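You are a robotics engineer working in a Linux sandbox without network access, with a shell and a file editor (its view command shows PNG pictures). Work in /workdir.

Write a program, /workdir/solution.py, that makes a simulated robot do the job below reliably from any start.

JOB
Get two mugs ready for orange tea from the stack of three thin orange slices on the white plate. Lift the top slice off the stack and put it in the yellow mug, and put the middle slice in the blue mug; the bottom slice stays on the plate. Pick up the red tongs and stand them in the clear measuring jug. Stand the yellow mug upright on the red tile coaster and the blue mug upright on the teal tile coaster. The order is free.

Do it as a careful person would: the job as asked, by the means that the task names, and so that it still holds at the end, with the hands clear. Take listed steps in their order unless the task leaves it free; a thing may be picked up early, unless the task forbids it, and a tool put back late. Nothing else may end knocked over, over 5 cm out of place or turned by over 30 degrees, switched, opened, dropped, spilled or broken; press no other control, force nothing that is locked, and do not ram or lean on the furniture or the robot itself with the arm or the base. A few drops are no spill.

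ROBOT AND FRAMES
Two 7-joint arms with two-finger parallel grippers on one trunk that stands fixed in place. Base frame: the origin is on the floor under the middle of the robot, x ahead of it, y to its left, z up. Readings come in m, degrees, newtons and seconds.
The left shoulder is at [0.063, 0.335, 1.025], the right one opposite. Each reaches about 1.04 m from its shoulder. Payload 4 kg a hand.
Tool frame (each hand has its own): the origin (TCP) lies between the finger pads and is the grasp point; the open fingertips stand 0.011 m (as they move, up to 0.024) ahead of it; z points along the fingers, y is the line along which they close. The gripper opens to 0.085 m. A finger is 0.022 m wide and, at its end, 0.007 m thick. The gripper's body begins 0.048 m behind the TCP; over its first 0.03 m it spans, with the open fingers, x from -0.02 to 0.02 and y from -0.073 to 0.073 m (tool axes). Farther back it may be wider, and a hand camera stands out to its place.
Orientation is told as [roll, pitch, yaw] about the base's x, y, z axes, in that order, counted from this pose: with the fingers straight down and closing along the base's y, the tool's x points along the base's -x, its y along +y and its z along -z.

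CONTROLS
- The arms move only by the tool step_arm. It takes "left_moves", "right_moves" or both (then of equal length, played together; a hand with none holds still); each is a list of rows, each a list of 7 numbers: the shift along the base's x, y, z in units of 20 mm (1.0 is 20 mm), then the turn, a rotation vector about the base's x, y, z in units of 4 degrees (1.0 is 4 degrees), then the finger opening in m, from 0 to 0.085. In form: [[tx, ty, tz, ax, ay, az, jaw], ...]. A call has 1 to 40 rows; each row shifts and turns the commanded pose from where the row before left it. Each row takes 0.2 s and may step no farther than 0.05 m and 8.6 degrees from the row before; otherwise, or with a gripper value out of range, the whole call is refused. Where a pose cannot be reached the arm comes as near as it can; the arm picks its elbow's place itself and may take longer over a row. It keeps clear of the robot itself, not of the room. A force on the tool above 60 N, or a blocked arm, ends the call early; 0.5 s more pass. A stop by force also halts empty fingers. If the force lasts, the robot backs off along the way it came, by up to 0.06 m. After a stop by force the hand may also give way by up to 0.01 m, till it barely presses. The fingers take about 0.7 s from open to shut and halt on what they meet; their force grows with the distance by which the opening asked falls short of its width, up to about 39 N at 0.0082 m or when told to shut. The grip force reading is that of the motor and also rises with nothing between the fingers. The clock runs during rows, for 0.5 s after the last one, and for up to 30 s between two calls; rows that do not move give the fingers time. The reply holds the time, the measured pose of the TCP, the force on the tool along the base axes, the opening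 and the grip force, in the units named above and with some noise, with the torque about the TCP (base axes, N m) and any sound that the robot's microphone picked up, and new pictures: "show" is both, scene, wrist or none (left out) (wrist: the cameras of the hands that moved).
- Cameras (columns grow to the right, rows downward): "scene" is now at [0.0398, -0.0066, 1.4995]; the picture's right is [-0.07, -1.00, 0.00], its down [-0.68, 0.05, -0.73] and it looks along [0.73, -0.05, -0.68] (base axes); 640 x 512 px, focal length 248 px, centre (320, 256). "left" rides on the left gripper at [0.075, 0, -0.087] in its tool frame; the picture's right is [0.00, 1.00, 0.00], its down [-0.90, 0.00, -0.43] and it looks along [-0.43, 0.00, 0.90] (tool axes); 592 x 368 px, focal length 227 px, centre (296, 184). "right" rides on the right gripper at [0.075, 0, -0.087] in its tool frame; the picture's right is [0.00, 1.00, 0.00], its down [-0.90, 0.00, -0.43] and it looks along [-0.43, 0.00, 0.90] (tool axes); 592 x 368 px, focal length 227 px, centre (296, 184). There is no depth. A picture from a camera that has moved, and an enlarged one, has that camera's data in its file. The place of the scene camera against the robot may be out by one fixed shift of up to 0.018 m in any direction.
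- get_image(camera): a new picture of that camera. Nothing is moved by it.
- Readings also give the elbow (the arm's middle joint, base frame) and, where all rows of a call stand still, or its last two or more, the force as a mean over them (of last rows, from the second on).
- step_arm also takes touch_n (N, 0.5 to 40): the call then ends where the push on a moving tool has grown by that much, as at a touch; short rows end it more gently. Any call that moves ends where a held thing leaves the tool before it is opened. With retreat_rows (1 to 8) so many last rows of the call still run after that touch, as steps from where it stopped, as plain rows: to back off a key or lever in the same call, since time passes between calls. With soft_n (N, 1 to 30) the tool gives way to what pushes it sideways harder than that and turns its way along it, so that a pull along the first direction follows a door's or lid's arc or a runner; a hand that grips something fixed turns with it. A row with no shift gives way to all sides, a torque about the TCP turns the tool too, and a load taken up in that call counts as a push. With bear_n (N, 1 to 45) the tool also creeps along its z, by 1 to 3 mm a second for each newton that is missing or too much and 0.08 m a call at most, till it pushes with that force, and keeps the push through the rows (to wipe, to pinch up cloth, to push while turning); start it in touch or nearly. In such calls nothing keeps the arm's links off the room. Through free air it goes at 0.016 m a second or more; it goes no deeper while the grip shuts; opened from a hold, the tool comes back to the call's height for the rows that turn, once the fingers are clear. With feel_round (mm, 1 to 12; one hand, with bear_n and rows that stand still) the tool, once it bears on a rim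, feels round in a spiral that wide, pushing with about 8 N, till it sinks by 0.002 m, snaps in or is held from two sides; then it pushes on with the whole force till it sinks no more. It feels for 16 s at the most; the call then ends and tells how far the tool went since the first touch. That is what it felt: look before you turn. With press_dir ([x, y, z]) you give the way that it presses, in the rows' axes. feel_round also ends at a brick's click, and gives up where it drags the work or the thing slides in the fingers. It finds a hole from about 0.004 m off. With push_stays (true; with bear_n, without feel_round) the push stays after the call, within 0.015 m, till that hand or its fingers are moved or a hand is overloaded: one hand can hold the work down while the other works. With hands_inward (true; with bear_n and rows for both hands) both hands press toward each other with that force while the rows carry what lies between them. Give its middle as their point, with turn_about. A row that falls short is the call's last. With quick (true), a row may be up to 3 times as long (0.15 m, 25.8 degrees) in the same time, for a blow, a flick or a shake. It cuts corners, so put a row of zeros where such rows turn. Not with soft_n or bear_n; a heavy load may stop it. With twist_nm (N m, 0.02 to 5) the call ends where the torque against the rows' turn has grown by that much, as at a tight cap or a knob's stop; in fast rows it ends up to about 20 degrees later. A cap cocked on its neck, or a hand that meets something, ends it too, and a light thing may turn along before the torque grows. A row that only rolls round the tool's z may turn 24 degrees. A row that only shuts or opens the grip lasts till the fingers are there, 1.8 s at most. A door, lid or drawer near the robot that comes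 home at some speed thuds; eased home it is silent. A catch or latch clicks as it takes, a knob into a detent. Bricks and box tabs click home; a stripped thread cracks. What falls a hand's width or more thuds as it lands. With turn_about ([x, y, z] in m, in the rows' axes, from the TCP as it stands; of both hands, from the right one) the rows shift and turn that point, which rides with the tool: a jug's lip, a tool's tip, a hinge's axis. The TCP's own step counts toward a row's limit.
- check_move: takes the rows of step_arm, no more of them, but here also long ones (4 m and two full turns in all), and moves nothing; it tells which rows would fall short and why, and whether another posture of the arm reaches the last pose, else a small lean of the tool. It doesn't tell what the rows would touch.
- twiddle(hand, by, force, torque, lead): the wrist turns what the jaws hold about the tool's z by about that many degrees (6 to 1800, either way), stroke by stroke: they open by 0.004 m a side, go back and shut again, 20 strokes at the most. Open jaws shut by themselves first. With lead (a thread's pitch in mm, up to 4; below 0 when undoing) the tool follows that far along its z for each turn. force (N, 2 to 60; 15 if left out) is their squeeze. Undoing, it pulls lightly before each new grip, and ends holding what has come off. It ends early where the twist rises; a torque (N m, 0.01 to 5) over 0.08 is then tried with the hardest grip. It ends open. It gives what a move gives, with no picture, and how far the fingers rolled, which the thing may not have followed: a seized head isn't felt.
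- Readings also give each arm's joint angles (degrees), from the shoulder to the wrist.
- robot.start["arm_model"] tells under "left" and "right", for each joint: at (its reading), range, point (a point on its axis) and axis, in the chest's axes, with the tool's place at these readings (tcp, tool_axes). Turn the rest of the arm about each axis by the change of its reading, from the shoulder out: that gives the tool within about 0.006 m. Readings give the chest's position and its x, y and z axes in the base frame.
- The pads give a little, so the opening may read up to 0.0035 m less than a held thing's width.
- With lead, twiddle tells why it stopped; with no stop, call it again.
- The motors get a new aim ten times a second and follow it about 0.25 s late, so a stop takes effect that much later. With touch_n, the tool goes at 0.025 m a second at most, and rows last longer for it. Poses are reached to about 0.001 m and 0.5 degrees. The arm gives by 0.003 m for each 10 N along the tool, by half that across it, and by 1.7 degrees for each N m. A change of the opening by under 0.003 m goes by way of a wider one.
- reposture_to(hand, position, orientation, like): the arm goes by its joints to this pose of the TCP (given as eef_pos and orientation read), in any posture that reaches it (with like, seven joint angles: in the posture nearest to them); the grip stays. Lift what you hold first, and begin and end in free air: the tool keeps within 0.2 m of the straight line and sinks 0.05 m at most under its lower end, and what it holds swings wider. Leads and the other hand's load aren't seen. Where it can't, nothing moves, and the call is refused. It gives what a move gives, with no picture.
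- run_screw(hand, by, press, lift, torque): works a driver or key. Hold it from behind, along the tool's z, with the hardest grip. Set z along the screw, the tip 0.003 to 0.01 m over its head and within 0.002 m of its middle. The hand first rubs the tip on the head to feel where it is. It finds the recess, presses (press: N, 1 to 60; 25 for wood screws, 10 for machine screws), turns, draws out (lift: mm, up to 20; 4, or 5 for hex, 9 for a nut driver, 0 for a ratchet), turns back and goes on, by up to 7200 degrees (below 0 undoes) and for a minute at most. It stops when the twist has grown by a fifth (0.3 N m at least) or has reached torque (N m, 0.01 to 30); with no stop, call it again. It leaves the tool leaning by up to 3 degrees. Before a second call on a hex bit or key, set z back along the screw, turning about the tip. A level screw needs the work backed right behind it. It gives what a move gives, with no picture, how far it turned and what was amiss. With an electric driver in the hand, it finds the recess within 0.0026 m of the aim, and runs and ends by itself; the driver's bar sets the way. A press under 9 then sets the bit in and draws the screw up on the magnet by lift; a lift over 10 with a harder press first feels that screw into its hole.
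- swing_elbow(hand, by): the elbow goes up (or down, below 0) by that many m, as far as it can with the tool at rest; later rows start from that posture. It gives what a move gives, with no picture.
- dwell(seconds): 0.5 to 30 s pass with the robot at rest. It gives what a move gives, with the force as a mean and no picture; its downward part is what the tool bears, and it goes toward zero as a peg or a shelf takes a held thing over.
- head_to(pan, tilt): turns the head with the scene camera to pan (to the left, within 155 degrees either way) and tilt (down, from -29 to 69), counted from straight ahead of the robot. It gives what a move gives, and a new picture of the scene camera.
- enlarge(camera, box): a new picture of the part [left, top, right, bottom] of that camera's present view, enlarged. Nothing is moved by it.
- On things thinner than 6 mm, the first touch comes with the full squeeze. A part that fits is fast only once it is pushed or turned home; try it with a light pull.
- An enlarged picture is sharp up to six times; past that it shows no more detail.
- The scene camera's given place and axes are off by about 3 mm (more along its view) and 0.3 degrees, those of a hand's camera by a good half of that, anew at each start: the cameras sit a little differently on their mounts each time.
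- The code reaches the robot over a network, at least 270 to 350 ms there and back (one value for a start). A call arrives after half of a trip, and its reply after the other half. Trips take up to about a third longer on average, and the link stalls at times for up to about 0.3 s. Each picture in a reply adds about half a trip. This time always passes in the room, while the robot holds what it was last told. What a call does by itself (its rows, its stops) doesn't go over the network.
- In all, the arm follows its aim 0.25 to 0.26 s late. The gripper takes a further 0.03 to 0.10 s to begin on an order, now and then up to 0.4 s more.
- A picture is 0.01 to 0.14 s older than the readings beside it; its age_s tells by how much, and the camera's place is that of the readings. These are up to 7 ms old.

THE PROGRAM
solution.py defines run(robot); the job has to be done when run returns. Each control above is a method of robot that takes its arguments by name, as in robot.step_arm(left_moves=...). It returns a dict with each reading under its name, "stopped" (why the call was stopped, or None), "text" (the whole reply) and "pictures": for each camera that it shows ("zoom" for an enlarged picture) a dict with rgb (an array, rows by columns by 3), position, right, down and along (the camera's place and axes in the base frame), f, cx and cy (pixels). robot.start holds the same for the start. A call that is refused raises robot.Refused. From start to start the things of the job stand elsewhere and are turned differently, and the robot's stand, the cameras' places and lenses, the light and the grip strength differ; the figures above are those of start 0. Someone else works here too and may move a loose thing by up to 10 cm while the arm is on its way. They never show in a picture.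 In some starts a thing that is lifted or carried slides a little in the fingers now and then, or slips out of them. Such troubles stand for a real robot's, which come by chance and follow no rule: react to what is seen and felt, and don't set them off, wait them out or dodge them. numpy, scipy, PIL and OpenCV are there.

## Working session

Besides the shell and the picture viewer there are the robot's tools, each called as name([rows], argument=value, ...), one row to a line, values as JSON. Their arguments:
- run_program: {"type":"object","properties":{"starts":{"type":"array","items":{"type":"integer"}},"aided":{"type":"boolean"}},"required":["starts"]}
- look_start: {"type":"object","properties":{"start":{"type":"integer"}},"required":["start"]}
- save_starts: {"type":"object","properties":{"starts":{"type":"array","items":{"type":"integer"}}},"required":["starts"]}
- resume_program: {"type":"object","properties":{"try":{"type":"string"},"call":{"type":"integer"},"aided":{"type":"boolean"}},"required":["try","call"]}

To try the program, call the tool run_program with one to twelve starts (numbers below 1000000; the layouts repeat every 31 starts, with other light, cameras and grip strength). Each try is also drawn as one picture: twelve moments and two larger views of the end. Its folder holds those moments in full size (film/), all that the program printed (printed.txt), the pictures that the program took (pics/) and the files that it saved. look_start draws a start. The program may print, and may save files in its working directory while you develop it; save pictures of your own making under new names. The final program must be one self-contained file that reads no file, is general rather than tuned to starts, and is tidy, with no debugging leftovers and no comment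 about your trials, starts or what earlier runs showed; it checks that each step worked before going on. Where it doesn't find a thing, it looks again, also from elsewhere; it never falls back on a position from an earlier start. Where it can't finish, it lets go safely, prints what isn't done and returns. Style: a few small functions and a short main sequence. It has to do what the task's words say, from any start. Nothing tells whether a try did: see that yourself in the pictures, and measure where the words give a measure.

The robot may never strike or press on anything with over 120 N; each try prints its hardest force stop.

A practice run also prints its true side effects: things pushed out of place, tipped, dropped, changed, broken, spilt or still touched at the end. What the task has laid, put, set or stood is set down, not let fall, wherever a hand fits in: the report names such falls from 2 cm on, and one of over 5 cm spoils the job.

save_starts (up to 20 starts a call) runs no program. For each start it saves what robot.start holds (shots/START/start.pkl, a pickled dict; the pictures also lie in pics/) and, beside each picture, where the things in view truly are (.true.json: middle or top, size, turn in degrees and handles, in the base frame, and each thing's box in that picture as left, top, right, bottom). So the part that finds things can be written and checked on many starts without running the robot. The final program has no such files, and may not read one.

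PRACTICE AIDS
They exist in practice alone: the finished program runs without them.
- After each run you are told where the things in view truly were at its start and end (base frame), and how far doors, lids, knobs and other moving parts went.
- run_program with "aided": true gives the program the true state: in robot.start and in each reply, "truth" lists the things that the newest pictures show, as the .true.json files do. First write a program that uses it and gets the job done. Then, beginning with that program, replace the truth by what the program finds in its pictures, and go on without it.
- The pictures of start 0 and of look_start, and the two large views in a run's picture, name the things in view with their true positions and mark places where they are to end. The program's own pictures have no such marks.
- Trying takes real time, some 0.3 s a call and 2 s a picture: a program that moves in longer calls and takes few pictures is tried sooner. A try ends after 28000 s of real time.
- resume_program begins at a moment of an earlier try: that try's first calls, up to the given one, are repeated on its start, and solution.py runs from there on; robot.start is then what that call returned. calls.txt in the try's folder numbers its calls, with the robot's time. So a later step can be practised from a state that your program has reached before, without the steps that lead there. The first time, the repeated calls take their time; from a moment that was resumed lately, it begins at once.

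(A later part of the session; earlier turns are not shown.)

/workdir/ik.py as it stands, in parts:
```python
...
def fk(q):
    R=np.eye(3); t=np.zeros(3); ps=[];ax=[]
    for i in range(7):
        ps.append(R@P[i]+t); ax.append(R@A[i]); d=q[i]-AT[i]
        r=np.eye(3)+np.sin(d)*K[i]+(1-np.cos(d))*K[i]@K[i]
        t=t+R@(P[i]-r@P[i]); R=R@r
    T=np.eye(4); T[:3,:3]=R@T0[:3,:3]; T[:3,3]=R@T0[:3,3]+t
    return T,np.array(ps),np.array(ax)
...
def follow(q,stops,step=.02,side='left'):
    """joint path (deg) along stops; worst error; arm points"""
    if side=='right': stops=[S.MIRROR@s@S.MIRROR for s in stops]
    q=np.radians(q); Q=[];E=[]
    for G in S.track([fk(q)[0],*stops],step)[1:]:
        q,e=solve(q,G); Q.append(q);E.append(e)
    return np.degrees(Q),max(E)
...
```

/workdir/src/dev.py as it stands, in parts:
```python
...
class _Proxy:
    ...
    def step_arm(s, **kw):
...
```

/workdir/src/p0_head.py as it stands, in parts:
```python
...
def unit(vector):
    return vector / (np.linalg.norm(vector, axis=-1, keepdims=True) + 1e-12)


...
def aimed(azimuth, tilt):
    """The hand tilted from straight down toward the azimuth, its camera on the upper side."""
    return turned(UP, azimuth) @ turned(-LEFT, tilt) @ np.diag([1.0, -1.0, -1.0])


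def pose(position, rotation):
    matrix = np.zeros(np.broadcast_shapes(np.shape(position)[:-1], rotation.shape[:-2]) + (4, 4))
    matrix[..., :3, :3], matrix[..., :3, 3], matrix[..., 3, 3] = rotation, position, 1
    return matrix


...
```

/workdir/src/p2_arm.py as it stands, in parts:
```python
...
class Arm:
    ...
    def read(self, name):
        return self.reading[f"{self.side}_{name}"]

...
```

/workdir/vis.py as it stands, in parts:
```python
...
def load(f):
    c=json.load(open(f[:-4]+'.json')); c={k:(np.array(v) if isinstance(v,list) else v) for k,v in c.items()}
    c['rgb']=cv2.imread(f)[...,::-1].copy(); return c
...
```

```bash
cd /workdir; cat > solution.py <<'E'
def run(robot):
    o = robot.start
    print(o["clock"], o["right_eef_pos"], o["right_width"], o["right_gripper_force"], o["right_force"], o["stopped"])
E
ls runs/010_start46/pics | head -40; grep -B3 -A3 "left the" runs/0{08,09,10}_start*/log.txt | grep -E "left the|T orange" | sed -E 's/ J \[[^]]*\]//; s/runs.//; s/.log.txt//; s/ +/ /g' | cut -c1-170
```

```text
000_left.json
000_left.png
000_right.json
000_right.png
000_scene.json
000_scene.png
005_left.json
005_left.png
005_right.json
005_right.png
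006_left.json
006_left.png
006_right.json
006_right.png
008_left.json
008_left.png
008_right.json
008_right.png
016_right.json
016_right.png
019_right.json
019_right.png
033_right.json
033_right.png
037_right.json
037_right.png
041_right.json
041_right.png
047_left.json
047_left.png
047_right.json
047_right.png
049_left.json
049_left.png
049_right.json
049_right.png
050_left.json
050_left.png
050_right.json
050_right.png
008_start0:46 t137 r 6 [ 0.499 -0.156 1.011] err [-1.3 -0.5 -0.1] jaw 0.052 w 0.0518 g 0 F [0 -0 -0] stopped in row 6 (right hand): the held thing left the tool; the comm
008_start0- T orange slice [0.503, -0.156, 0.885] yaw -83.0 tilt 180 [0.881, 0.889] tool [2.9 2.7 125.7]
008_start0:TROUBLE the right arm fell short or was stopped: stopped in row 6 (right hand): the held thing left the tool; the commanded pose is now the measured one
008_start11- T orange slice [0.653, -0.359, 0.916] yaw 90.0 tilt 0 [0.912, 0.92] tool [-1.3 -0.1 17.5]
008_start11:44 t137 r 11 [ 0.652 -0.359 0.995] err [49.7 -140.3 -11.3] jaw 0.052 w 0.0516 g 0 F [1 2 2] stopped in row 5 (right hand): the held thing left the tool; the c
008_start11- T orange slice [0.65, -0.362, 0.892] yaw 90.0 tilt 0 [0.888, 0.896] tool [0.9 3.8 103.0]
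008_start11:TROUBLE the right arm fell short or was stopped: stopped in row 5 (right hand): the held thing left the tool; the commanded pose is now the measured one
008_start9- T orange slice [0.559, -0.264, 0.916] yaw 90.0 tilt 0 [0.912, 0.92] tool [-0.9 0.5 17.5]
008_start9:44 t138 r 14 [ 0.512 -0.079 1.009] err [-0.5 0.1 1.9] jaw 0.052 w 0.0550 g 0 F [0 0 -0] stopped in row 14 (right hand): the held thing left the tool; the comma
008_start9- T orange slice [0.51, -0.073, 0.879] yaw 92.0 tilt 0 [0.875, 0.883] tool [-1.5 -5.9 129.9]
008_start9:TROUBLE the right arm fell short or was stopped: stopped in row 14 (right hand): the held thing left the tool; the commanded pose is now the measured one
009_start12- T orange slice [0.513, -0.359, 0.924] yaw 90.0 tilt 0 [0.92, 0.928] tool [-0.7 -0.5 16.5]
009_start12:21 t81 r 29 [ 0.497 -0.177 1.099] err [20.4 -242.9 -1.1] jaw 0.052 w 0.0547 g 0 F [-0 1 0] stopped in row 18 (right hand): the held thing left the tool; the c
009_start12- T orange slice [0.503, -0.184, 0.879] yaw 88.0 tilt 0 [0.875, 0.883] dist 0.22
009_start12:TROUBLE the right arm fell short or was stopped: stopped in row 18 (right hand): the held thing left the tool; the commanded pose is now the measured one
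009_start12- T orange slice [0.503, -0.185, 0.904] yaw 88.0 tilt 1 [0.899, 0.908] tool [-2.5 -0.5 15.6]
009_start12:51 t185 r 19 [ 0.41 -0.001 0.972] err [-7.6 -73.2 -20.2] jaw 0.052 w 0.0512 g 0 F [-1 2 0] stopped in row 16 (right hand): the held thing left the tool; the c
009_start12- T orange slice [0.307, -0.013, 0.023] yaw 80.0 tilt 167 [0.011, 0.035] dist 0.95
009_start12:TROUBLE the right arm fell short or was stopped: stopped in row 16 (right hand): the held thing left the tool; the commanded pose is now the measured one
009_start12- T orange slice [0.306, -0.013, 0.004] yaw 81.0 tilt 180 [0.0, 0.008] dist 0.97
010_start12:102 t298 r 6 [ 0.562 -0.086 0.991] err [2.5 -2.5 5.9] jaw 0.000 w 0.0003 g 21 F [-0 0 0] stopped in row 6 (right hand): the held thing left the tool; the comm
010_start12- T orange slice [0.58, -0.055, 0.885] yaw 93.0 tilt 0 [0.881, 0.889] tool [-52.5 -34.8 92.2]
010_start12:TROUBLE the right arm fell short or was stopped: stopped in row 6 (right hand): the held thing left the tool; the commanded pose is now the measured one
010_start34:23 t78 r 9 [0.55 0. 1.011] err [-0.5 -0.5 0.4] jaw 0.052 w 0.0519 g 0 F [-1 0 -0] stopped in row 9 (right hand): the held thing left the tool; the commanded p
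010_start34- T orange slice [0.555, 0.0, 0.885] yaw 85.0 tilt 0 [0.881, 0.889] tool [3.5 -2.8 126.2]
010_start34:TROUBLE the right arm fell short or was stopped: stopped in row 9 (right hand): the held thing left the tool; the commanded pose is now the measured one
010_start37:77 t220 r 6 [ 0.463 -0.218 0.984] err [0.2 -1.4 -0.7] jaw 0.000 w 0.0000 g 16 F [-0 0 0] stopped in row 6 (right hand): the held thing left the tool; the comm
010_start37- T orange slice [0.456, -0.214, 0.885] yaw 90.0 tilt 0 [0.881, 0.889] tool [-63.8 -0.9 76.4]
010_start37:TROUBLE the right arm fell short or was stopped: stopped in row 6 (right hand): the held thing left the tool; the commanded pose is now the measured one
010_start41:160 t454 l 14 [0.632 0.23 1.163] err [10.6 -4.7 -2.3] jaw 0.000 w 0.0000 g 32 F [-0 -0 1] stopped in row 14 (left hand): the held thing left the tool; the com
010_start41:TROUBLE the left arm fell short or was stopped: stopped in row 14 (left hand): the held thing left the tool; the commanded pose is now the measured one
010_start46:50 t151 r 5 [ 0.559 -0.332 0.91 ] err [-0.5 0.5 -24.5] jaw 0.052 w 0.0522 g 1 F [-1 0 -0] stopped in row 1 (right hand): the held thing left the tool; the com
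010_start46:TROUBLE the right arm fell short or was stopped: stopped in row 1 (right hand): the held thing left the tool; the commanded pose is now the measured one
```

resume_program(try="010_start46", call=50)

```text
start 46: the program ran to its end; ended at 148 s after 0 calls; force stops 0; side effects: slice is still touched; picture: runs/013_start46/film.png
truly, at the start (base frame, m): orange slice middle [0.56, -0.332, 0.9], turned 90.0 degrees; mug middle [0.532, 0.154, 0.92], turned -7.0 degrees; orange slice middle [0.56, -0.332, 0.892], turned 90.0 degrees; mug middle [0.446, -0.081, 0.92], turned -87.0 degrees; tongs middle [0.718, 0.426, 0.89], turned 107.0 degrees; measuring jug middle [0.517, 0.408, 0.947], turned -71.0 degrees; tile coaster middle [0.77, 0.092, 0.879], turned -48.0 degrees; tile coaster middle [0.857, -0.055, 0.879], turned -162.0 degrees; fruit plate middle [0.577, -0.302, 0.884], turned 90.0 degrees; orange slice middle [0.56, -0.332, 0.884], turned 90.0 degrees
truly, at the end (base frame, m): mug middle [0.532, 0.154, 0.92], turned -7.0 degrees; orange slice middle [0.559, -0.332, 0.917], turned 90.0 degrees; mug middle [0.446, -0.081, 0.92], turned -87.0 degrees; tongs middle [0.718, 0.426, 0.89], turned 107.0 degrees; measuring jug middle [0.517, 0.408, 0.947], turned -71.0 degrees; tile coaster middle [0.77, 0.092, 0.879], turned -48.0 degrees; tile coaster middle [0.857, -0.055, 0.879], turned -162.0 degrees; orange slice middle [0.56, -0.332, 0.884], turned 90.0 degrees; fruit plate middle [0.577, -0.302, 0.884], turned 90.0 degrees; repellent bottle middle [0.58, 0.735, 0.953], turned 16.0 degrees; candle jar lid middle [0.675, 0.72, 0.97], turned 90.0 degrees; hand gel bottle middle [0.585, 0.66, 0.975], turned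 -18.0 degrees; citronella candle jar middle [0.675, 0.72, 0.925], turned 90.0 degrees; tea tin lid middle [0.652, 0.64, 0.948], turned 90.0 degrees; cutlery top drawer middle [0.651, -0.522, 0.59], slid to 0.0 (shut 0.0, open 0.425); tea tin middle [0.652, 0.64, 0.914], turned 90.0 degrees
truly, parts that move: cutlery top drawer slides from 0 (shut) to 425 (open) mm: 0 at the start, 0 to 0 on the way, 0 at the end
147.4 [0.5589, -0.3327, 0.9351] 0.0538 6.7 [-0.6, -0.4, 0.7] None
```

```bash
cd /workdir; grep -l "orange slice" shots/*/pics/*.true.json | head -1 | xargs python3 -c "
import json,sys
d=json.load(open(sys.argv[1]))
d=d if isinstance(d,list) else d.get('things',d)
print([t for t in d if 'slice' in t['name']][0])"; cat > solution.py <<'E'
def run(robot):
    def g(jaws, dz=0):
        o = robot.step_arm(right_moves=[[0,0,dz,0,0,0,j] for j in jaws])
        print(jaws, o["clock"], o["right_width"], o["right_gripper_force"], o["right_force"], o["right_eef_pos"], o["stopped"], [l for l in o["text"].split("\n") if "heard" in l])
    for j in (0.060, 0.057, 0.054, 0.051, 0.048):
        g([j])
    g([0.08])
E
```

```text
{'name': 'orange slice', 'centre': [0.56, -0.431, 0.9], 'size': [0.06, 0.06, 0.008], 'yaw': 90.0, 'tilt': 0, 'foot_top_z': [0.896, 0.904], 'box': [26, 207, 61, 233]}
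```

resume_program(try="010_start46", call=48)

```text
start 46: the program ran to its end; ended at 152 s after 6 calls; force stops 0; side effects: slice broken; picture: runs/014_start46/film.png
truly, at the start (base frame, m): orange slice middle [0.56, -0.332, 0.9], turned 90.0 degrees; mug middle [0.532, 0.154, 0.92], turned -7.0 degrees; orange slice middle [0.56, -0.332, 0.892], turned 90.0 degrees; mug middle [0.446, -0.081, 0.92], turned -87.0 degrees; tongs middle [0.718, 0.426, 0.89], turned 107.0 degrees; measuring jug middle [0.517, 0.408, 0.947], turned -71.0 degrees; tile coaster middle [0.77, 0.092, 0.879], turned -48.0 degrees; tile coaster middle [0.857, -0.055, 0.879], turned -162.0 degrees; fruit plate middle [0.577, -0.302, 0.884], turned 90.0 degrees; orange slice middle [0.56, -0.332, 0.884], turned 90.0 degrees
truly, at the end (base frame, m): mug middle [0.532, 0.154, 0.92], turned -7.0 degrees; orange slice middle [0.559, -0.332, 0.892], turned 90.0 degrees; mug middle [0.446, -0.081, 0.92], turned -87.0 degrees; tongs middle [0.718, 0.426, 0.89], turned 107.0 degrees; measuring jug middle [0.517, 0.408, 0.947], turned -71.0 degrees; tile coaster middle [0.77, 0.092, 0.879], turned -48.0 degrees; tile coaster middle [0.857, -0.055, 0.879], turned -162.0 degrees; orange slice middle [0.56, -0.332, 0.884], turned 90.0 degrees; fruit plate middle [0.577, -0.302, 0.884], turned 90.0 degrees; repellent bottle middle [0.58, 0.735, 0.953], turned 16.0 degrees; candle jar lid middle [0.675, 0.72, 0.97], turned 90.0 degrees; hand gel bottle middle [0.585, 0.66, 0.975], turned -18.0 degrees; citronella candle jar middle [0.675, 0.72, 0.925], turned 90.0 degrees; tea tin lid middle [0.652, 0.64, 0.948], turned 90.0 degrees; cutlery top drawer middle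 [0.651, -0.522, 0.59], slid to 0.0 (shut 0.0, open 0.425); tea tin middle [0.652, 0.64, 0.914], turned 90.0 degrees
truly, parts that move: cutlery top drawer slides from 0 (shut) to 425 (open) mm: 0 at the start, 0 to 0 on the way, 0 at the end
[0.06] 144.6 0.0602 0.0 [0.0, -0.4, 0.1] [0.5587, -0.3326, 0.91] None []
[0.057] 146.6 0.0602 0.0 [-0.5, 0.0, 0.2] [0.5587, -0.3326, 0.9104] stopped in row 1 (right hand): the held thing left the tool; the commanded pose is now the measured one []
[0.054] 147.7 0.0545 5.0 [0.2, -0.3, 1.3] [0.5589, -0.3328, 0.9103] None []
[0.051] 148.7 0.053 9.8 [-1.1, -0.1, 0.7] [0.5589, -0.3327, 0.9105] None []
[0.048] 150.5 0.0502 12.1 [-0.5, -0.6, 0.2] [0.559, -0.3327, 0.911] None []
[0.08] 151.9 0.0805 0.1 [-0.4, 0.2, 0.2] [0.5589, -0.3327, 0.91] None []
```

```bash
cd /workdir; cat > exp_tmpl.py <<'E'
def run(robot):
    def g(jaws, dz=0):
        o = robot.step_arm(right_moves=[[0,0,dz,0,0,0,j] for j in jaws])
        print(jaws, o["clock"], o["right_width"], o["right_gripper_force"], o["right_force"], o["right_eef_pos"], o["stopped"], [l for l in o["text"].split("\n") if "heard" in l])
    SEQ
    g([0.08])
E
sed 's/SEQ/g([0.050]*2); g([0.050]*2)/' exp_tmpl.py > solution.py
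```

```text
(no output)
```

resume_program(try="010_start46", call=48)

```text
start 46: the program ran to its end; ended at 149 s after 3 calls; force stops 0; side effects: slice broken; picture: runs/015_start46/film.png
truly, at the start (base frame, m): orange slice middle [0.56, -0.332, 0.9], turned 90.0 degrees; mug middle [0.532, 0.154, 0.92], turned -7.0 degrees; orange slice middle [0.56, -0.332, 0.892], turned 90.0 degrees; mug middle [0.446, -0.081, 0.92], turned -87.0 degrees; tongs middle [0.718, 0.426, 0.89], turned 107.0 degrees; measuring jug middle [0.517, 0.408, 0.947], turned -71.0 degrees; tile coaster middle [0.77, 0.092, 0.879], turned -48.0 degrees; tile coaster middle [0.857, -0.055, 0.879], turned -162.0 degrees; fruit plate middle [0.577, -0.302, 0.884], turned 90.0 degrees; orange slice middle [0.56, -0.332, 0.884], turned 90.0 degrees
truly, at the end (base frame, m): mug middle [0.532, 0.154, 0.92], turned -7.0 degrees; orange slice middle [0.559, -0.332, 0.892], turned 90.0 degrees; mug middle [0.446, -0.081, 0.92], turned -87.0 degrees; tongs middle [0.718, 0.426, 0.89], turned 107.0 degrees; measuring jug middle [0.517, 0.408, 0.947], turned -71.0 degrees; tile coaster middle [0.77, 0.092, 0.879], turned -48.0 degrees; tile coaster middle [0.857, -0.055, 0.879], turned -162.0 degrees; orange slice middle [0.56, -0.332, 0.884], turned 90.0 degrees; fruit plate middle [0.577, -0.302, 0.884], turned 90.0 degrees; repellent bottle middle [0.58, 0.735, 0.953], turned 16.0 degrees; candle jar lid middle [0.675, 0.72, 0.97], turned 90.0 degrees; hand gel bottle middle [0.585, 0.66, 0.975], turned -18.0 degrees; citronella candle jar middle [0.675, 0.72, 0.925], turned 90.0 degrees; tea tin lid middle [0.652, 0.64, 0.948], turned 90.0 degrees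; cutlery top drawer middle [0.651, -0.522, 0.59], slid to 0.0 (shut 0.0, open 0.425); tea tin middle [0.652, 0.64, 0.914], turned 90.0 degrees
truly, parts that move: cutlery top drawer slides from 0 (shut) to 425 (open) mm: 0 at the start, 0 to 0 on the way, 0 at the end
[0.05, 0.05] 145.7 0.0522 10.6 [0.1, 1.4, 0.6] [0.5591, -0.3327, 0.9105] None []
[0.05, 0.05] 146.9 0.0522 10.7 [0.1, 0.4, 0.5] [0.559, -0.3327, 0.9105] None []
[0.08] 148.4 0.0806 0.1 [-0.2, -0.4, 0.1] [0.5591, -0.3327, 0.9096] None []
```

```bash
cd /workdir; cat > /tmp/seq.txt <<'E'
for j in (0.058, 0.057, 0.056, 0.055, 0.054, 0.053):
        g([j]*2); g([j]*4, 0.25); g([j]*4, -0.25); g([0.08])
E
python3 - <<'E'
s=open('/workdir/exp_tmpl.py').read().replace('SEQ',open('/tmp/seq.txt').read().rstrip())
s=s.replace('print(jaws,','print(jaws[0], dz, [t["centre"][2] for t in o.get("truth",[]) if "slice" in t["name"]],')
open('/workdir/solution.py','w').write(s)
E
```

```text
(no output)
```

resume_program(try="010_start46", call=48, aided=true)

```text
start 46: the program ran to its end; ended at 183 s after 25 calls; force stops 0; side effects: slice broken; picture: runs/016_start46/film.png
truly, at the start (base frame, m): orange slice middle [0.56, -0.332, 0.9], turned 90.0 degrees; mug middle [0.532, 0.154, 0.92], turned -7.0 degrees; orange slice middle [0.56, -0.332, 0.892], turned 90.0 degrees; mug middle [0.446, -0.081, 0.92], turned -87.0 degrees; tongs middle [0.718, 0.426, 0.89], turned 107.0 degrees; measuring jug middle [0.517, 0.408, 0.947], turned -71.0 degrees; tile coaster middle [0.77, 0.092, 0.879], turned -48.0 degrees; tile coaster middle [0.857, -0.055, 0.879], turned -162.0 degrees; fruit plate middle [0.577, -0.302, 0.884], turned 90.0 degrees; orange slice middle [0.56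, -0.332, 0.884], turned 90.0 degrees
truly, at the end (base frame, m): mug middle [0.532, 0.154, 0.92], turned -7.0 degrees; orange slice middle [0.56, -0.333, 0.892], turned 89.0 degrees; mug middle [0.446, -0.081, 0.92], turned -87.0 degrees; tongs middle [0.718, 0.426, 0.89], turned 107.0 degrees; measuring jug middle [0.517, 0.408, 0.947], turned -71.0 degrees; tile coaster middle [0.77, 0.092, 0.879], turned -48.0 degrees; tile coaster middle [0.857, -0.055, 0.879], turned -162.0 degrees; orange slice middle [0.56, -0.332, 0.884], turned 90.0 degrees; fruit plate middle [0.577, -0.302, 0.884], turned 90.0 degrees; repellent bottle middle [0.58, 0.735, 0.953], turned 16.0 degrees; candle jar lid middle [0.675, 0.72, 0.97], turned 90.0 degrees; hand gel bottle middle [0.585, 0.66, 0.975], turned -18.0 degrees; citronella candle jar middle [0.675, 0.72, 0.925], turned 90.0 degrees; tea tin lid middle [0.652, 0.64, 0.948], turned 90.0 degrees; cutlery top drawer middle [0.651, -0.522, 0.59], slid to 0.0 (shut 0.0, open 0.425); tea tin middle [0.652, 0.64, 0.914], turned 90.0 degrees
truly, parts that move: cutlery top drawer slides from 0 (shut) to 425 (open) mm: 0 at the start, 0 to 0 on the way, 0 at the end
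0.058 0 [0.892, 0.884] 144.8 0.0586 0.6 [0.1, -0.4, 0.2] [0.5588, -0.3326, 0.9101] None []
0.058 0.25 [0.913, 0.884] 146.5 0.0586 0.8 [0.0, 0.9, 0.0] [0.5589, -0.3327, 0.9307] None []
0.058 -0.25 [0.892, 0.884] 148.1 0.0586 0.8 [0.0, -0.2, -0.2] [0.5596, -0.3333, 0.9098] None []
0.08 0 [0.892, 0.884] 149.3 0.0801 0.1 [0.1, -0.4, -0.9] [0.5597, -0.3325, 0.9101] None []
0.057 0 [0.892, 0.884] 150.8 0.0575 2.4 [-0.7, -0.5, 1.0] [0.5597, -0.3325, 0.9102] None []
0.057 0.25 [0.912, 0.884] 152.5 0.0575 1.9 [-0.2, 0.1, 0.5] [0.559, -0.3328, 0.93] None []
0.057 -0.25 [0.892, 0.884] 154.2 0.0575 2.0 [-0.7, -0.3, -1.2] [0.5593, -0.3321, 0.9103] None []
0.08 0 [0.892, 0.884] 155.5 0.0802 0.1 [-0.3, -0.2, 0.4] [0.5593, -0.3321, 0.9107] None []
0.056 0 [0.892, 0.884] 157.1 0.0566 3.7 [-0.5, -0.2, 0.5] [0.5594, -0.3322, 0.9108] None []
0.056 0.25 [0.913, 0.884] 158.8 0.0566 3.8 [0.3, 0.0, 0.7] [0.5585, -0.3326, 0.9314] None []
0.056 -0.25 [0.892, 0.884] 160.4 0.0566 3.5 [-1.1, -0.5, 3.0] [0.5594, -0.3321, 0.9107] None []
0.08 0 [0.892, 0.884] 161.7 0.0804 0.1 [0.3, -0.2, -0.2] [0.5592, -0.3321, 0.9096] None []
0.055 0 [0.892, 0.884] 163.6 0.0561 6.1 [-0.6, -0.5, 0.5] [0.5595, -0.3322, 0.9102] None []
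0.055 0.25 [0.912, 0.884] 165.2 0.0561 6.2 [-0.3, -0.1, 0.0] [0.5595, -0.3326, 0.9307] None []
0.055 -0.25 [0.893, 0.884] 166.9 0.0561 6.2 [-0.5, 0.3, 0.1] [0.559, -0.3328, 0.9107] None []
0.08 0 [0.892, 0.884] 168.3 0.0805 0.0 [0.5, -0.1, 0.1] [0.5591, -0.3333, 0.9108] None []
0.054 0 [0.892, 0.884] 170.7 0.058 0.2 [-0.1, -0.3, -0.1] [0.559, -0.3334, 0.9099] stopped in row 2 (right hand): the held thing left the tool; the commanded pose is now the measured one []
0.054 0.25 [0.892, 0.884] 172.4 0.054 0.1 [0.6, 0.1, 0.5] [0.5595, -0.3335, 0.929] None []
0.054 -0.25 [0.892, 0.884] 174.1 0.054 0.1 [0.9, -0.2, -1.0] [0.5597, -0.3331, 0.9095] None []
0.08 0 [0.892, 0.884] 175.3 0.0799 0.2 [-0.2, 0.5, -0.4] [0.5597, -0.3331, 0.9107] None []
0.053 0 [0.892, 0.884] 176.8 0.0534 1.7 [-0.5, -1.2, -0.3] [0.5597, -0.3331, 0.9105] None []
0.053 0.25 [0.911, 0.884] 178.4 0.0534 1.1 [-0.4, -0.4, -0.4] [0.5588, -0.3335, 0.9296] None []
0.053 -0.25 [0.892, 0.884] 180.1 0.0534 1.0 [0.1, -0.1, 1.4] [0.5597, -0.3332, 0.9099] None []
0.08 0 [0.892, 0.884] 181.6 0.0805 0.1 [0.2, -0.1, 0.4] [0.5594, -0.3332, 0.9096] None []
0.08 0 [0.892, 0.884] 182.6 0.0805 0.0 [-1.1, 0.6, -0.1] [0.5594, -0.3332, 0.9097] None []
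```

save_starts(starts=[33,64,95,126,35,38,40,42,43,45,47,48,49,50,62,63,65,66,67,68])

```text
shots/33: start.pkl, pics/000_scene.true.json, pics/000_right.true.json, pics/000_left.true.json
shots/64: start.pkl, pics/000_scene.true.json, pics/000_right.true.json, pics/000_left.true.json
shots/95: start.pkl, pics/000_scene.true.json, pics/000_right.true.json, pics/000_left.true.json
shots/126: start.pkl, pics/000_scene.true.json, pics/000_right.true.json, pics/000_left.true.json
shots/35: start.pkl, pics/000_scene.true.json, pics/000_right.true.json, pics/000_left.true.json
shots/38: start.pkl, pics/000_scene.true.json, pics/000_right.true.json, pics/000_left.true.json
shots/40: start.pkl, pics/000_scene.true.json, pics/000_right.true.json, pics/000_left.true.json
shots/42: start.pkl, pics/000_scene.true.json, pics/000_right.true.json, pics/000_left.true.json
shots/43: start.pkl, pics/000_scene.true.json, pics/000_right.true.json, pics/000_left.true.json
shots/45: start.pkl, pics/000_scene.true.json, pics/000_right.true.json, pics/000_left.true.json
shots/47: start.pkl, pics/000_scene.true.json, pics/000_right.true.json, pics/000_left.true.json
shots/48: start.pkl, pics/000_scene.true.json, pics/000_right.true.json, pics/000_left.true.json
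shots/49: start.pkl, pics/000_scene.true.json, pics/000_right.true.json, pics/000_left.true.json
shots/50: start.pkl, pics/000_scene.true.json, pics/000_right.true.json, pics/000_left.true.json
shots/62: start.pkl, pics/000_scene.true.json, pics/000_right.true.json, pics/000_left.true.json
shots/63: start.pkl, pics/000_scene.true.json, pics/000_right.true.json, pics/000_left.true.json
shots/65: start.pkl, pics/000_scene.true.json, pics/000_right.true.json, pics/000_left.true.json
shots/66: start.pkl, pics/000_scene.true.json, pics/000_right.true.json, pics/000_left.true.json
shots/67: start.pkl, pics/000_scene.true.json, pics/000_right.true.json, pics/000_left.true.json
shots/68: start.pkl, pics/000_scene.true.json, pics/000_right.true.json, pics/000_left.true.json
```

```bash
cd /workdir; python3 - <<'E'
import pickle,glob,numpy as np
for f in sorted(glob.glob('shots/*/start.pkl'),key=lambda f:int(f.split('/')[1])):
    s=pickle.load(open(f,'rb'))
    print(f.split('/')[1], *[ (np.round(s[h+'_eef_pos'],2), np.rint(s[h+'_joint angles']).astype(int)) for h in ('left','right')])
E
cat ik.py
```

```text
0 (array([0.36, 0.1 , 1.21]), array([ 29,  12, -12,  64,   2, 105, 140])) (array([ 0.31, -0.21,  1.21]), array([ 83,  -8,  48,  81,   6, 104, 146]))
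1 (array([0.34, 0.17, 1.21]), array([ 28,   2,  -2,  74,   0, 104, 150])) (array([ 0.35, -0.15,  1.21]), array([ 29,   5,  -4,  71,   0, 104, 147]))
2 (array([0.34, 0.17, 1.25]), array([ 29,   4,  -2,  65,   0, 111, 150])) (array([ 0.35, -0.14,  1.21]), array([ 31,   6,  -2,  70,   0, 104, 147]))
3 (array([0.36, 0.1 , 1.21]), array([ 33,  11,  -5,  64,   1, 105, 142])) (array([ 0.35, -0.14,  1.21]), array([ 30,   6,  -4,  70,   0, 104, 146]))
4 (array([0.36, 0.12, 1.21]), array([ 30,   9,  -6,  67,   1, 105, 144])) (array([ 0.29, -0.59,  1.21]), array([  -7,    6,   49,   71,   -5,  104, -125]))
5 (array([0.34, 0.16, 1.21]), array([ 23,   3,  -8,  73,   0, 104, 148])) (array([ 0.36, -0.12,  1.21]), array([ 34,   8,  -1,  68,   0, 104, 145]))
6 (array([0.37, 0.06, 1.24]), array([ 38,  17,  -5,  50,   2, 112, 138])) (array([ 0.36, -0.29,  1.21]), array([115, -26,  66,  78,  25, 111, 138]))
7 (array([0.36, 0.1 , 1.21]), array([ 33,  10,  -5,  65,   1, 105, 142])) (array([ 0.34, -0.16,  1.21]), array([ 29,   3,  -2,  73,   0, 104, 149]))
8 (array([0.36, 0.12, 1.21]), array([ 28,   8,  -8,  68,   1, 104, 144])) (array([ 0.35, -0.14,  1.24]), array([ 27,   7,  -7,  64,   1, 110, 146]))
9 (array([0.32, 0.2 , 1.24]), array([ 30,  -1,   3,  72,   0, 109, 153])) (array([ 0.37, -0.08,  1.21]), array([ 40,  13,   1,  61,   0, 106, 141]))
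10 (array([0.37, 0.09, 1.23]), array([ 39,  13,   1,  56,   0, 110, 142])) (array([ 0.37, -0.28,  1.21]), array([-58,  20, -99,  74,  21, 108, 145]))
11 (array([0.34, 0.17, 1.21]), array([ 31,   2,   1,  74,   0, 104, 150])) (array([ 0.35, -0.14,  1.24]), array([ 27,   7,  -7,  63,   1, 110, 146]))
12 (array([0.34, 0.15, 1.24]), array([ 28,   5,  -4,  65,   0, 109, 148])) (array([ 0.36, -0.1 ,  1.21]), array([ 34,  11,  -4,  64,   1, 105, 142]))
13 (array([0.35, 0.15, 1.21]), array([ 23,   5, -11,  71,   1, 104, 146])) (array([ 0.35, -0.13,  1.21]), array([ 34,   7,  -1,  68,   0, 104, 146]))
14 (array([0.36, 0.11, 1.21]), array([ 35,  10,  -2,  65,   0, 105, 143])) (array([ 0.3 , -0.58,  1.21]), array([ -34,    6,   15,   70,   -2,  104, -132]))
15 (array([0.34, 0.17, 1.21]), array([ 32,   2,   3,  74,   0, 104, 150])) (array([ 0.36, -0.11,  1.24]), array([ 34,  11,  -3,  57,   1, 111, 143]))
16 (array([0.32, 0.21, 1.21]), array([ 67,  -5,  36,  80,   3, 104, 150])) (array([ 0.36, -0.12,  1.21]), array([ 33,   8,  -3,  67,   0, 105, 144]))
17 (array([0.36, 0.11, 1.21]), array([ 31,  10,  -6,  66,   1, 105, 143])) (array([ 0.34, -0.16,  1.21]), array([ 30,   3,  -2,  73,   0, 104, 149]))
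18 (array([0.35, 0.13, 1.25]), array([ 33,   9,  -2,  60,   0, 112, 145])) (array([ 0.33, -0.17,  1.21]), array([ 30,   1,   0,  75,   0, 104, 150]))
19 (array([0.36, 0.12, 1.25]), array([ 33,   9,  -3,  59,   0, 111, 145])) (array([ 0.3 , -0.59,  1.21]), array([ -24,    6,   27,   70,   -3,  104, -129]))
33 (array([0.31, 0.21, 1.21]), array([ 42,  -4,  16,  80,   1, 104, 153])) (array([ 0.37, -0.07,  1.21]), array([ 36,  14,  -5,  60,   1, 106, 139]))
35 (array([0.36, 0.12, 1.24]), array([ 29,  10,  -9,  60,   2, 110, 143])) (array([ 0.29, -0.59,  1.21]), array([ -25,    6,   28,   70,   -3,  104, -128]))
38 (array([0.35, 0.13, 1.21]), array([ 33,   7,  -2,  68,   0, 104, 145])) (array([ 0.3 , -0.59,  1.21]), array([ -36,    6,   14,   70,   -2,  104, -130]))
40 (array([0.36, 0.29, 1.21]), array([ 35,  -2,  26,  78,   1, 104, 172])) (array([ 0.37, -0.04,  1.25]), array([ 42,  20,  -1,  44,   0, 116, 137]))
42 (array([0.33, 0.18, 1.21]), array([ 29,   1,   0,  75,   0, 104, 151])) (array([ 0.35, -0.14,  1.24]), array([ 28,   8,  -7,  63,   1, 110, 146]))
43 (array([0.35, 0.15, 1.21]), array([ 20,   5, -14,  71,   1, 104, 146])) (array([ 0.36, -0.1 ,  1.21]), array([ 34,  11,  -4,  64,   1, 105, 142]))
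45 (array([0.36, 0.12, 1.21]), array([ 27,   8, -10,  67,   2, 105, 143])) (array([ 0.3 , -0.58,  1.21]), array([ -14,    6,   39,   71,   -4,  104, -128]))
47 (array([0.32, 0.19, 1.21]), array([ 54,  -2,  26,  78,   1, 104, 152])) (array([ 0.35, -0.13,  1.21]), array([ 31,   7,  -4,  68,   0, 104, 145]))
48 (array([0.35, 0.14, 1.21]), array([ 28,   5,  -5,  71,   0, 104, 147])) (array([ 0.32, -0.2 ,  1.21]), array([106, -12,  63,  80,  11, 105, 139]))
49 (array([0.36, 0.12, 1.21]), array([ 27,   9, -11,  67,   2, 105, 143])) (array([ 0.35, -0.14,  1.21]), array([ 30,   5,  -4,  71,   0, 104, 147]))
50 (array([0.36, 0.09, 1.21]), array([ 39,  11,   2,  64,   0, 105, 143])) (array([ 0.3 , -0.59,  1.21]), array([ -12,    6,   43,   71,   -5,  104, -127]))
62 (array([0.37, 0.08, 1.21]), array([ 35,  13,  -5,  62,   1, 106, 140])) (array([ 0.34, -0.16,  1.21]), array([ 31,   3,   0,  73,   0, 104, 149]))
63 (array([0.32, 0.2 , 1.21]), array([102, -10,  62,  80,   9, 105, 142])) (array([ 0.37, -0.08,  1.21]), array([ 40,  13,   1,  61,   0, 106, 141]))
64 (array([0.31, 0.21, 1.21]), array([ 46,  -4,  18,  80,   2, 104, 153])) (array([ 0.37, -0.08,  1.21]), array([ 36,  14,  -5,  60,   1, 106, 140]))
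65 (array([0.36, 0.1 , 1.21]), array([ 36,  11,  -1,  64,   0, 105, 143])) (array([ 0.33, -0.19,  1.24]), array([ 27,   1,  -1,  69,   0, 110, 152]))
66 (array([0.35, 0.14, 1.25]), array([ 30,   8,  -4,  61,   1, 111, 146])) (array([ 0.29, -0.6 ,  1.21]), array([ -12,    7,   45,   71,   -5,  104, -124]))
67 (array([0.33, 0.19, 1.25]), array([ 24,   1,  -4,  68,   0, 111, 152])) (array([ 0.34, -0.16,  1.21]), array([ 30,   3,  -1,  73,   0, 104, 149]))
68 (array([0.37, 0.09, 1.21]), array([ 38,  12,  -1,  62,   0, 106, 142])) (array([ 0.31, -0.21,  1.24]), array([ 98,  -8,  62,  73,   7, 110, 146]))
95 (array([0.33, 0.18, 1.21]), array([ 30,   1,   0,  76,   0, 104, 151])) (array([ 0.35, -0.14,  1.21]), array([ 30,   6,  -4,  70,   0, 104, 146]))
126 (array([0.32, 0.2 , 1.21]), array([ 36,  -3,  10,  79,   0, 104, 153])) (array([ 0.35, -0.13,  1.21]), array([ 32,   7,  -2,  69,   0, 104, 146]))
import pickle,numpy as np,core as S
from scipy.spatial.transform import Rotation as Ro
_m=pickle.load(open('shots/0/start.pkl','rb'))['arm_model']['left']
AT=np.radians(_m['at']); P=np.array(_m['point'])+[0,0,1.025]; A=S.unit(np.array(_m['axis'])); LIM=np.radians(_m['range'])
T0=np.eye(4); T0[:3,3]=np.array(_m['tcp'])+[0,0,1.025]; T0[:3,:3]=Ro.from_matrix(np.array(_m['tool_axes']).T).as_matrix()
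K=np.array([[[0,-a[2],a[1]],[a[2],0,-a[0]],[-a[1],a[0],0]] for a in A])
def fk(q):
    R=np.eye(3); t=np.zeros(3); ps=[];ax=[]
    for i in range(7):
        ps.append(R@P[i]+t); ax.append(R@A[i]); d=q[i]-AT[i]
        r=np.eye(3)+np.sin(d)*K[i]+(1-np.cos(d))*K[i]@K[i]
        t=t+R@(P[i]-r@P[i]); R=R@r
    T=np.eye(4); T[:3,:3]=R@T0[:3,:3]; T[:3,3]=R@T0[:3,3]+t
    return T,np.array(ps),np.array(ax)
def logr(R):
    v=np.array([R[2,1]-R[1,2],R[0,2]-R[2,0],R[1,0]-R[0,1]])/2; s=np.linalg.norm(v)
    return v if s<1e-9 else v/s*np.arctan2(s,(np.trace(R)-1)/2)
W=np.ones(7); LAM=.02; WR=.3
def solve(q,G,n=12):
    for _ in range(n):
        T,ps,ax=fk(q); e=np.r_[G[:3,3]-T[:3,3],WR*logr(G[:3,:3]@T[:3,:3].T)]
        if np.linalg.norm(e)<2e-4: break
        J=np.vstack([np.cross(ax,T[:3,3]-ps).T,WR*ax.T])
        dq=W*(J.T@np.linalg.solve((J*W)@J.T+LAM**2*np.eye(6),e))
        q=np.clip(q+dq*min(1,.3/abs(dq).max()),LIM[:,0],LIM[:,1])
    return q,np.linalg.norm(e)
def follow(q,stops,step=.02,side='left'):
    """joint path (deg) along stops; worst error; arm points"""
    if side=='right': stops=[S.MIRROR@s@S.MIRROR for s in stops]
    q=np.radians(q); Q=[];E=[]
    for G in S.track([fk(q)[0],*stops],step)[1:]:
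        q,e=solve(q,G); Q.append(q);E.append(e)
    return np.degrees(Q),max(E)
if __name__=='__main__':
    np.set_printoptions(precision=0,suppress=True)
    q=[-48,16,2,80,-1,29,1]; print(fk(np.radians(q))[0][:3,3]*1000)
    for s in ((0.36, 0.44, 1.25, 20), (0.35, 0.2, 1.25, 27), (0.64, 0.22, 1.22, 38)):
        Q,e=follow(q,[S.pose(s[:3],S.aimed(0,s[3]))]); q=Q[-1]; print(q,e)
    print('want [-46 -10 -12 81 -13 92 32] [-47 -27 -40 86 -19 87 2] [-122 -26 -104 70 -33 65 12]')
    q=[-51,16,-2,80,1,29,-1]
    Q,e=follow(q,[S.pose((.634,-.157,1.06),S.aimed(36,54))],side='right'); print(Q[-1],'want [-30 23 -44 109 -57 10 83]')
    q=[-23,20,-35,109,-68,14,92]
    for p,az,w in(((.635,-.158,.988),36,'-17 27 -28 115 -117 16 144'),((.675,-.128,.952),36,'-6 34 -20 110 -127 17 152'),((.675,-.129,.993),36,'-17 33 -35 107 -115 7 143'),((.797,-.133,.992),34,'-24 55 -60 82 -112 -17 157'),((.921,-.139,.992),32,'-14 83 -104 49 -83 -51 176')):
        Q,e=follow(q,[S.pose(p,S.aimed(az,54))],side='right'); q=Q[-1]; print(q,'%.4f'%e,w)
```

```bash
cd /workdir; python3 - <<'E'
import ik,core as S,numpy as np
for q in ([0,12,0,62,0,98,0],[0,15,0,65,0,85,0],[-16,10,-20,59,4,104,-2]):
    T=ik.fk(np.radians(q))[0]; print(T[:3,3].round(3), np.degrees(np.arccos(-T[2,2])), T[:3,0].round(2))
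print(ik.follow([0,12,0,62,0,98,0],[S.pose((0.46,0.335,1.25),S.aimed(0,8))])[0][-1].round())
# deviation of joint-space lines from the straight line
import pickle,glob
def dev(q0,q1):
    P=np.array([ik.fk(np.radians(q0+(np.array(q1)-q0)*s))[0][:3,3] for s in np.linspace(0,1,21)])
    d=S.unit(P[-1]-P[0]); r=P-P[0]; return np.linalg.norm(r-np.outer(r@d,d),axis=1).max(), min(P[0,2],P[-1,2])-P[:,2].min()
for f in sorted(glob.glob('shots/*/start.pkl'),key=lambda f:int(f.split('/')[1])):
    s=pickle.load(open(f,'rb'))
    print(f.split('/')[1], *[np.round([*dev(np.array(s[h+'_joint angles']),S.REST_JOINTS),*dev(np.array(s[h+'_joint angles']),[0,10,0,59,0,103,0])],3) for h in ('left','right')])
E
```

```text
[0.493 0.329 1.217] 8.007349483608504 [ 0.99 -0.    0.14]
[0.559 0.329 1.187] 15.00734947472699 [ 0.97 -0.    0.26]
[0.459 0.336 1.249] 7.566242449061782 [ 0.99 -0.    0.13]
[ -1.   9.   0.  60.  -0. 104.   1.]
0 [0.195 0.026 0.022 0.   ] [0.175 0.004 0.027 0.   ]
1 [0.175 0.023 0.017 0.   ] [0.18  0.025 0.018 0.   ]
2 [0.179 0.016 0.016 0.   ] [0.181 0.025 0.018 0.   ]
3 [0.192 0.026 0.021 0.   ] [0.182 0.025 0.018 0.   ]
4 [0.188 0.026 0.02  0.   ] [0.032 0.026 0.037 0.   ]
5 [0.176 0.024 0.017 0.   ] [0.185 0.025 0.019 0.   ]
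6 [0.209 0.022 0.026 0.   ] [0.15  0.    0.075 0.   ]
7 [0.192 0.026 0.021 0.   ] [0.176 0.024 0.017 0.   ]
8 [0.186 0.025 0.019 0.   ] [0.184 0.021 0.018 0.   ]
9 [0.172 0.019 0.016 0.   ] [0.198 0.026 0.024 0.   ]
10 [0.198 0.024 0.023 0.   ] [0.166 0.065 0.036 0.017]
11 [0.174 0.023 0.017 0.   ] [0.184 0.02  0.017 0.   ]
12 [0.181 0.02  0.017 0.   ] [0.193 0.026 0.022 0.   ]
13 [0.18  0.024 0.018 0.   ] [0.184 0.025 0.019 0.   ]
14 [0.19  0.026 0.021 0.   ] [0.031 0.025 0.033 0.   ]
15 [0.174 0.023 0.017 0.   ] [0.194 0.02  0.02  0.   ]
16 [0.173 0.014 0.022 0.   ] [0.187 0.025 0.02  0.   ]
17 [0.189 0.025 0.02  0.   ] [0.176 0.024 0.017 0.   ]
18 [0.188 0.017 0.019 0.   ] [0.173 0.023 0.017 0.   ]
19 [0.189 0.018 0.019 0.001] [0.031 0.025 0.035 0.   ]
33 [0.169 0.019 0.019 0.   ] [0.2   0.026 0.024 0.   ]
35 [0.19  0.021 0.019 0.   ] [0.031 0.025 0.036 0.   ]
38 [0.185 0.025 0.019 0.   ] [0.031 0.025 0.035 0.   ]
40 [0.125 0.02  0.009 0.   ] [0.216 0.016 0.029 0.   ]
42 [0.173 0.023 0.017 0.   ] [0.185 0.021 0.018 0.   ]
43 [0.179 0.024 0.017 0.   ] [0.193 0.026 0.022 0.   ]
45 [0.187 0.025 0.019 0.   ] [0.031 0.026 0.034 0.   ]
47 [0.172 0.019 0.019 0.   ] [0.185 0.025 0.019 0.   ]
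48 [0.18  0.024 0.018 0.   ] [0.179 0.    0.034 0.   ]
49 [0.188 0.026 0.02  0.   ] [0.18  0.025 0.018 0.   ]
50 [0.193 0.026 0.022 0.   ] [0.031 0.026 0.035 0.   ]
62 [0.197 0.026 0.023 0.   ] [0.176 0.024 0.017 0.   ]
63 [0.178 0.    0.031 0.   ] [0.198 0.026 0.024 0.   ]
64 [0.17  0.019 0.02  0.   ] [0.2   0.026 0.024 0.   ]
65 [0.192 0.026 0.021 0.   ] [0.174 0.017 0.016 0.   ]
66 [0.186 0.018 0.018 0.   ] [0.032 0.026 0.038 0.   ]
67 [0.174 0.015 0.016 0.   ] [0.176 0.024 0.017 0.   ]
68 [0.195 0.026 0.023 0.   ] [0.179 0.001 0.026 0.   ]
95 [0.173 0.023 0.017 0.   ] [0.182 0.025 0.018 0.   ]
126 [0.17  0.021 0.018 0.   ] [0.183 0.025 0.019 0.   ]
```

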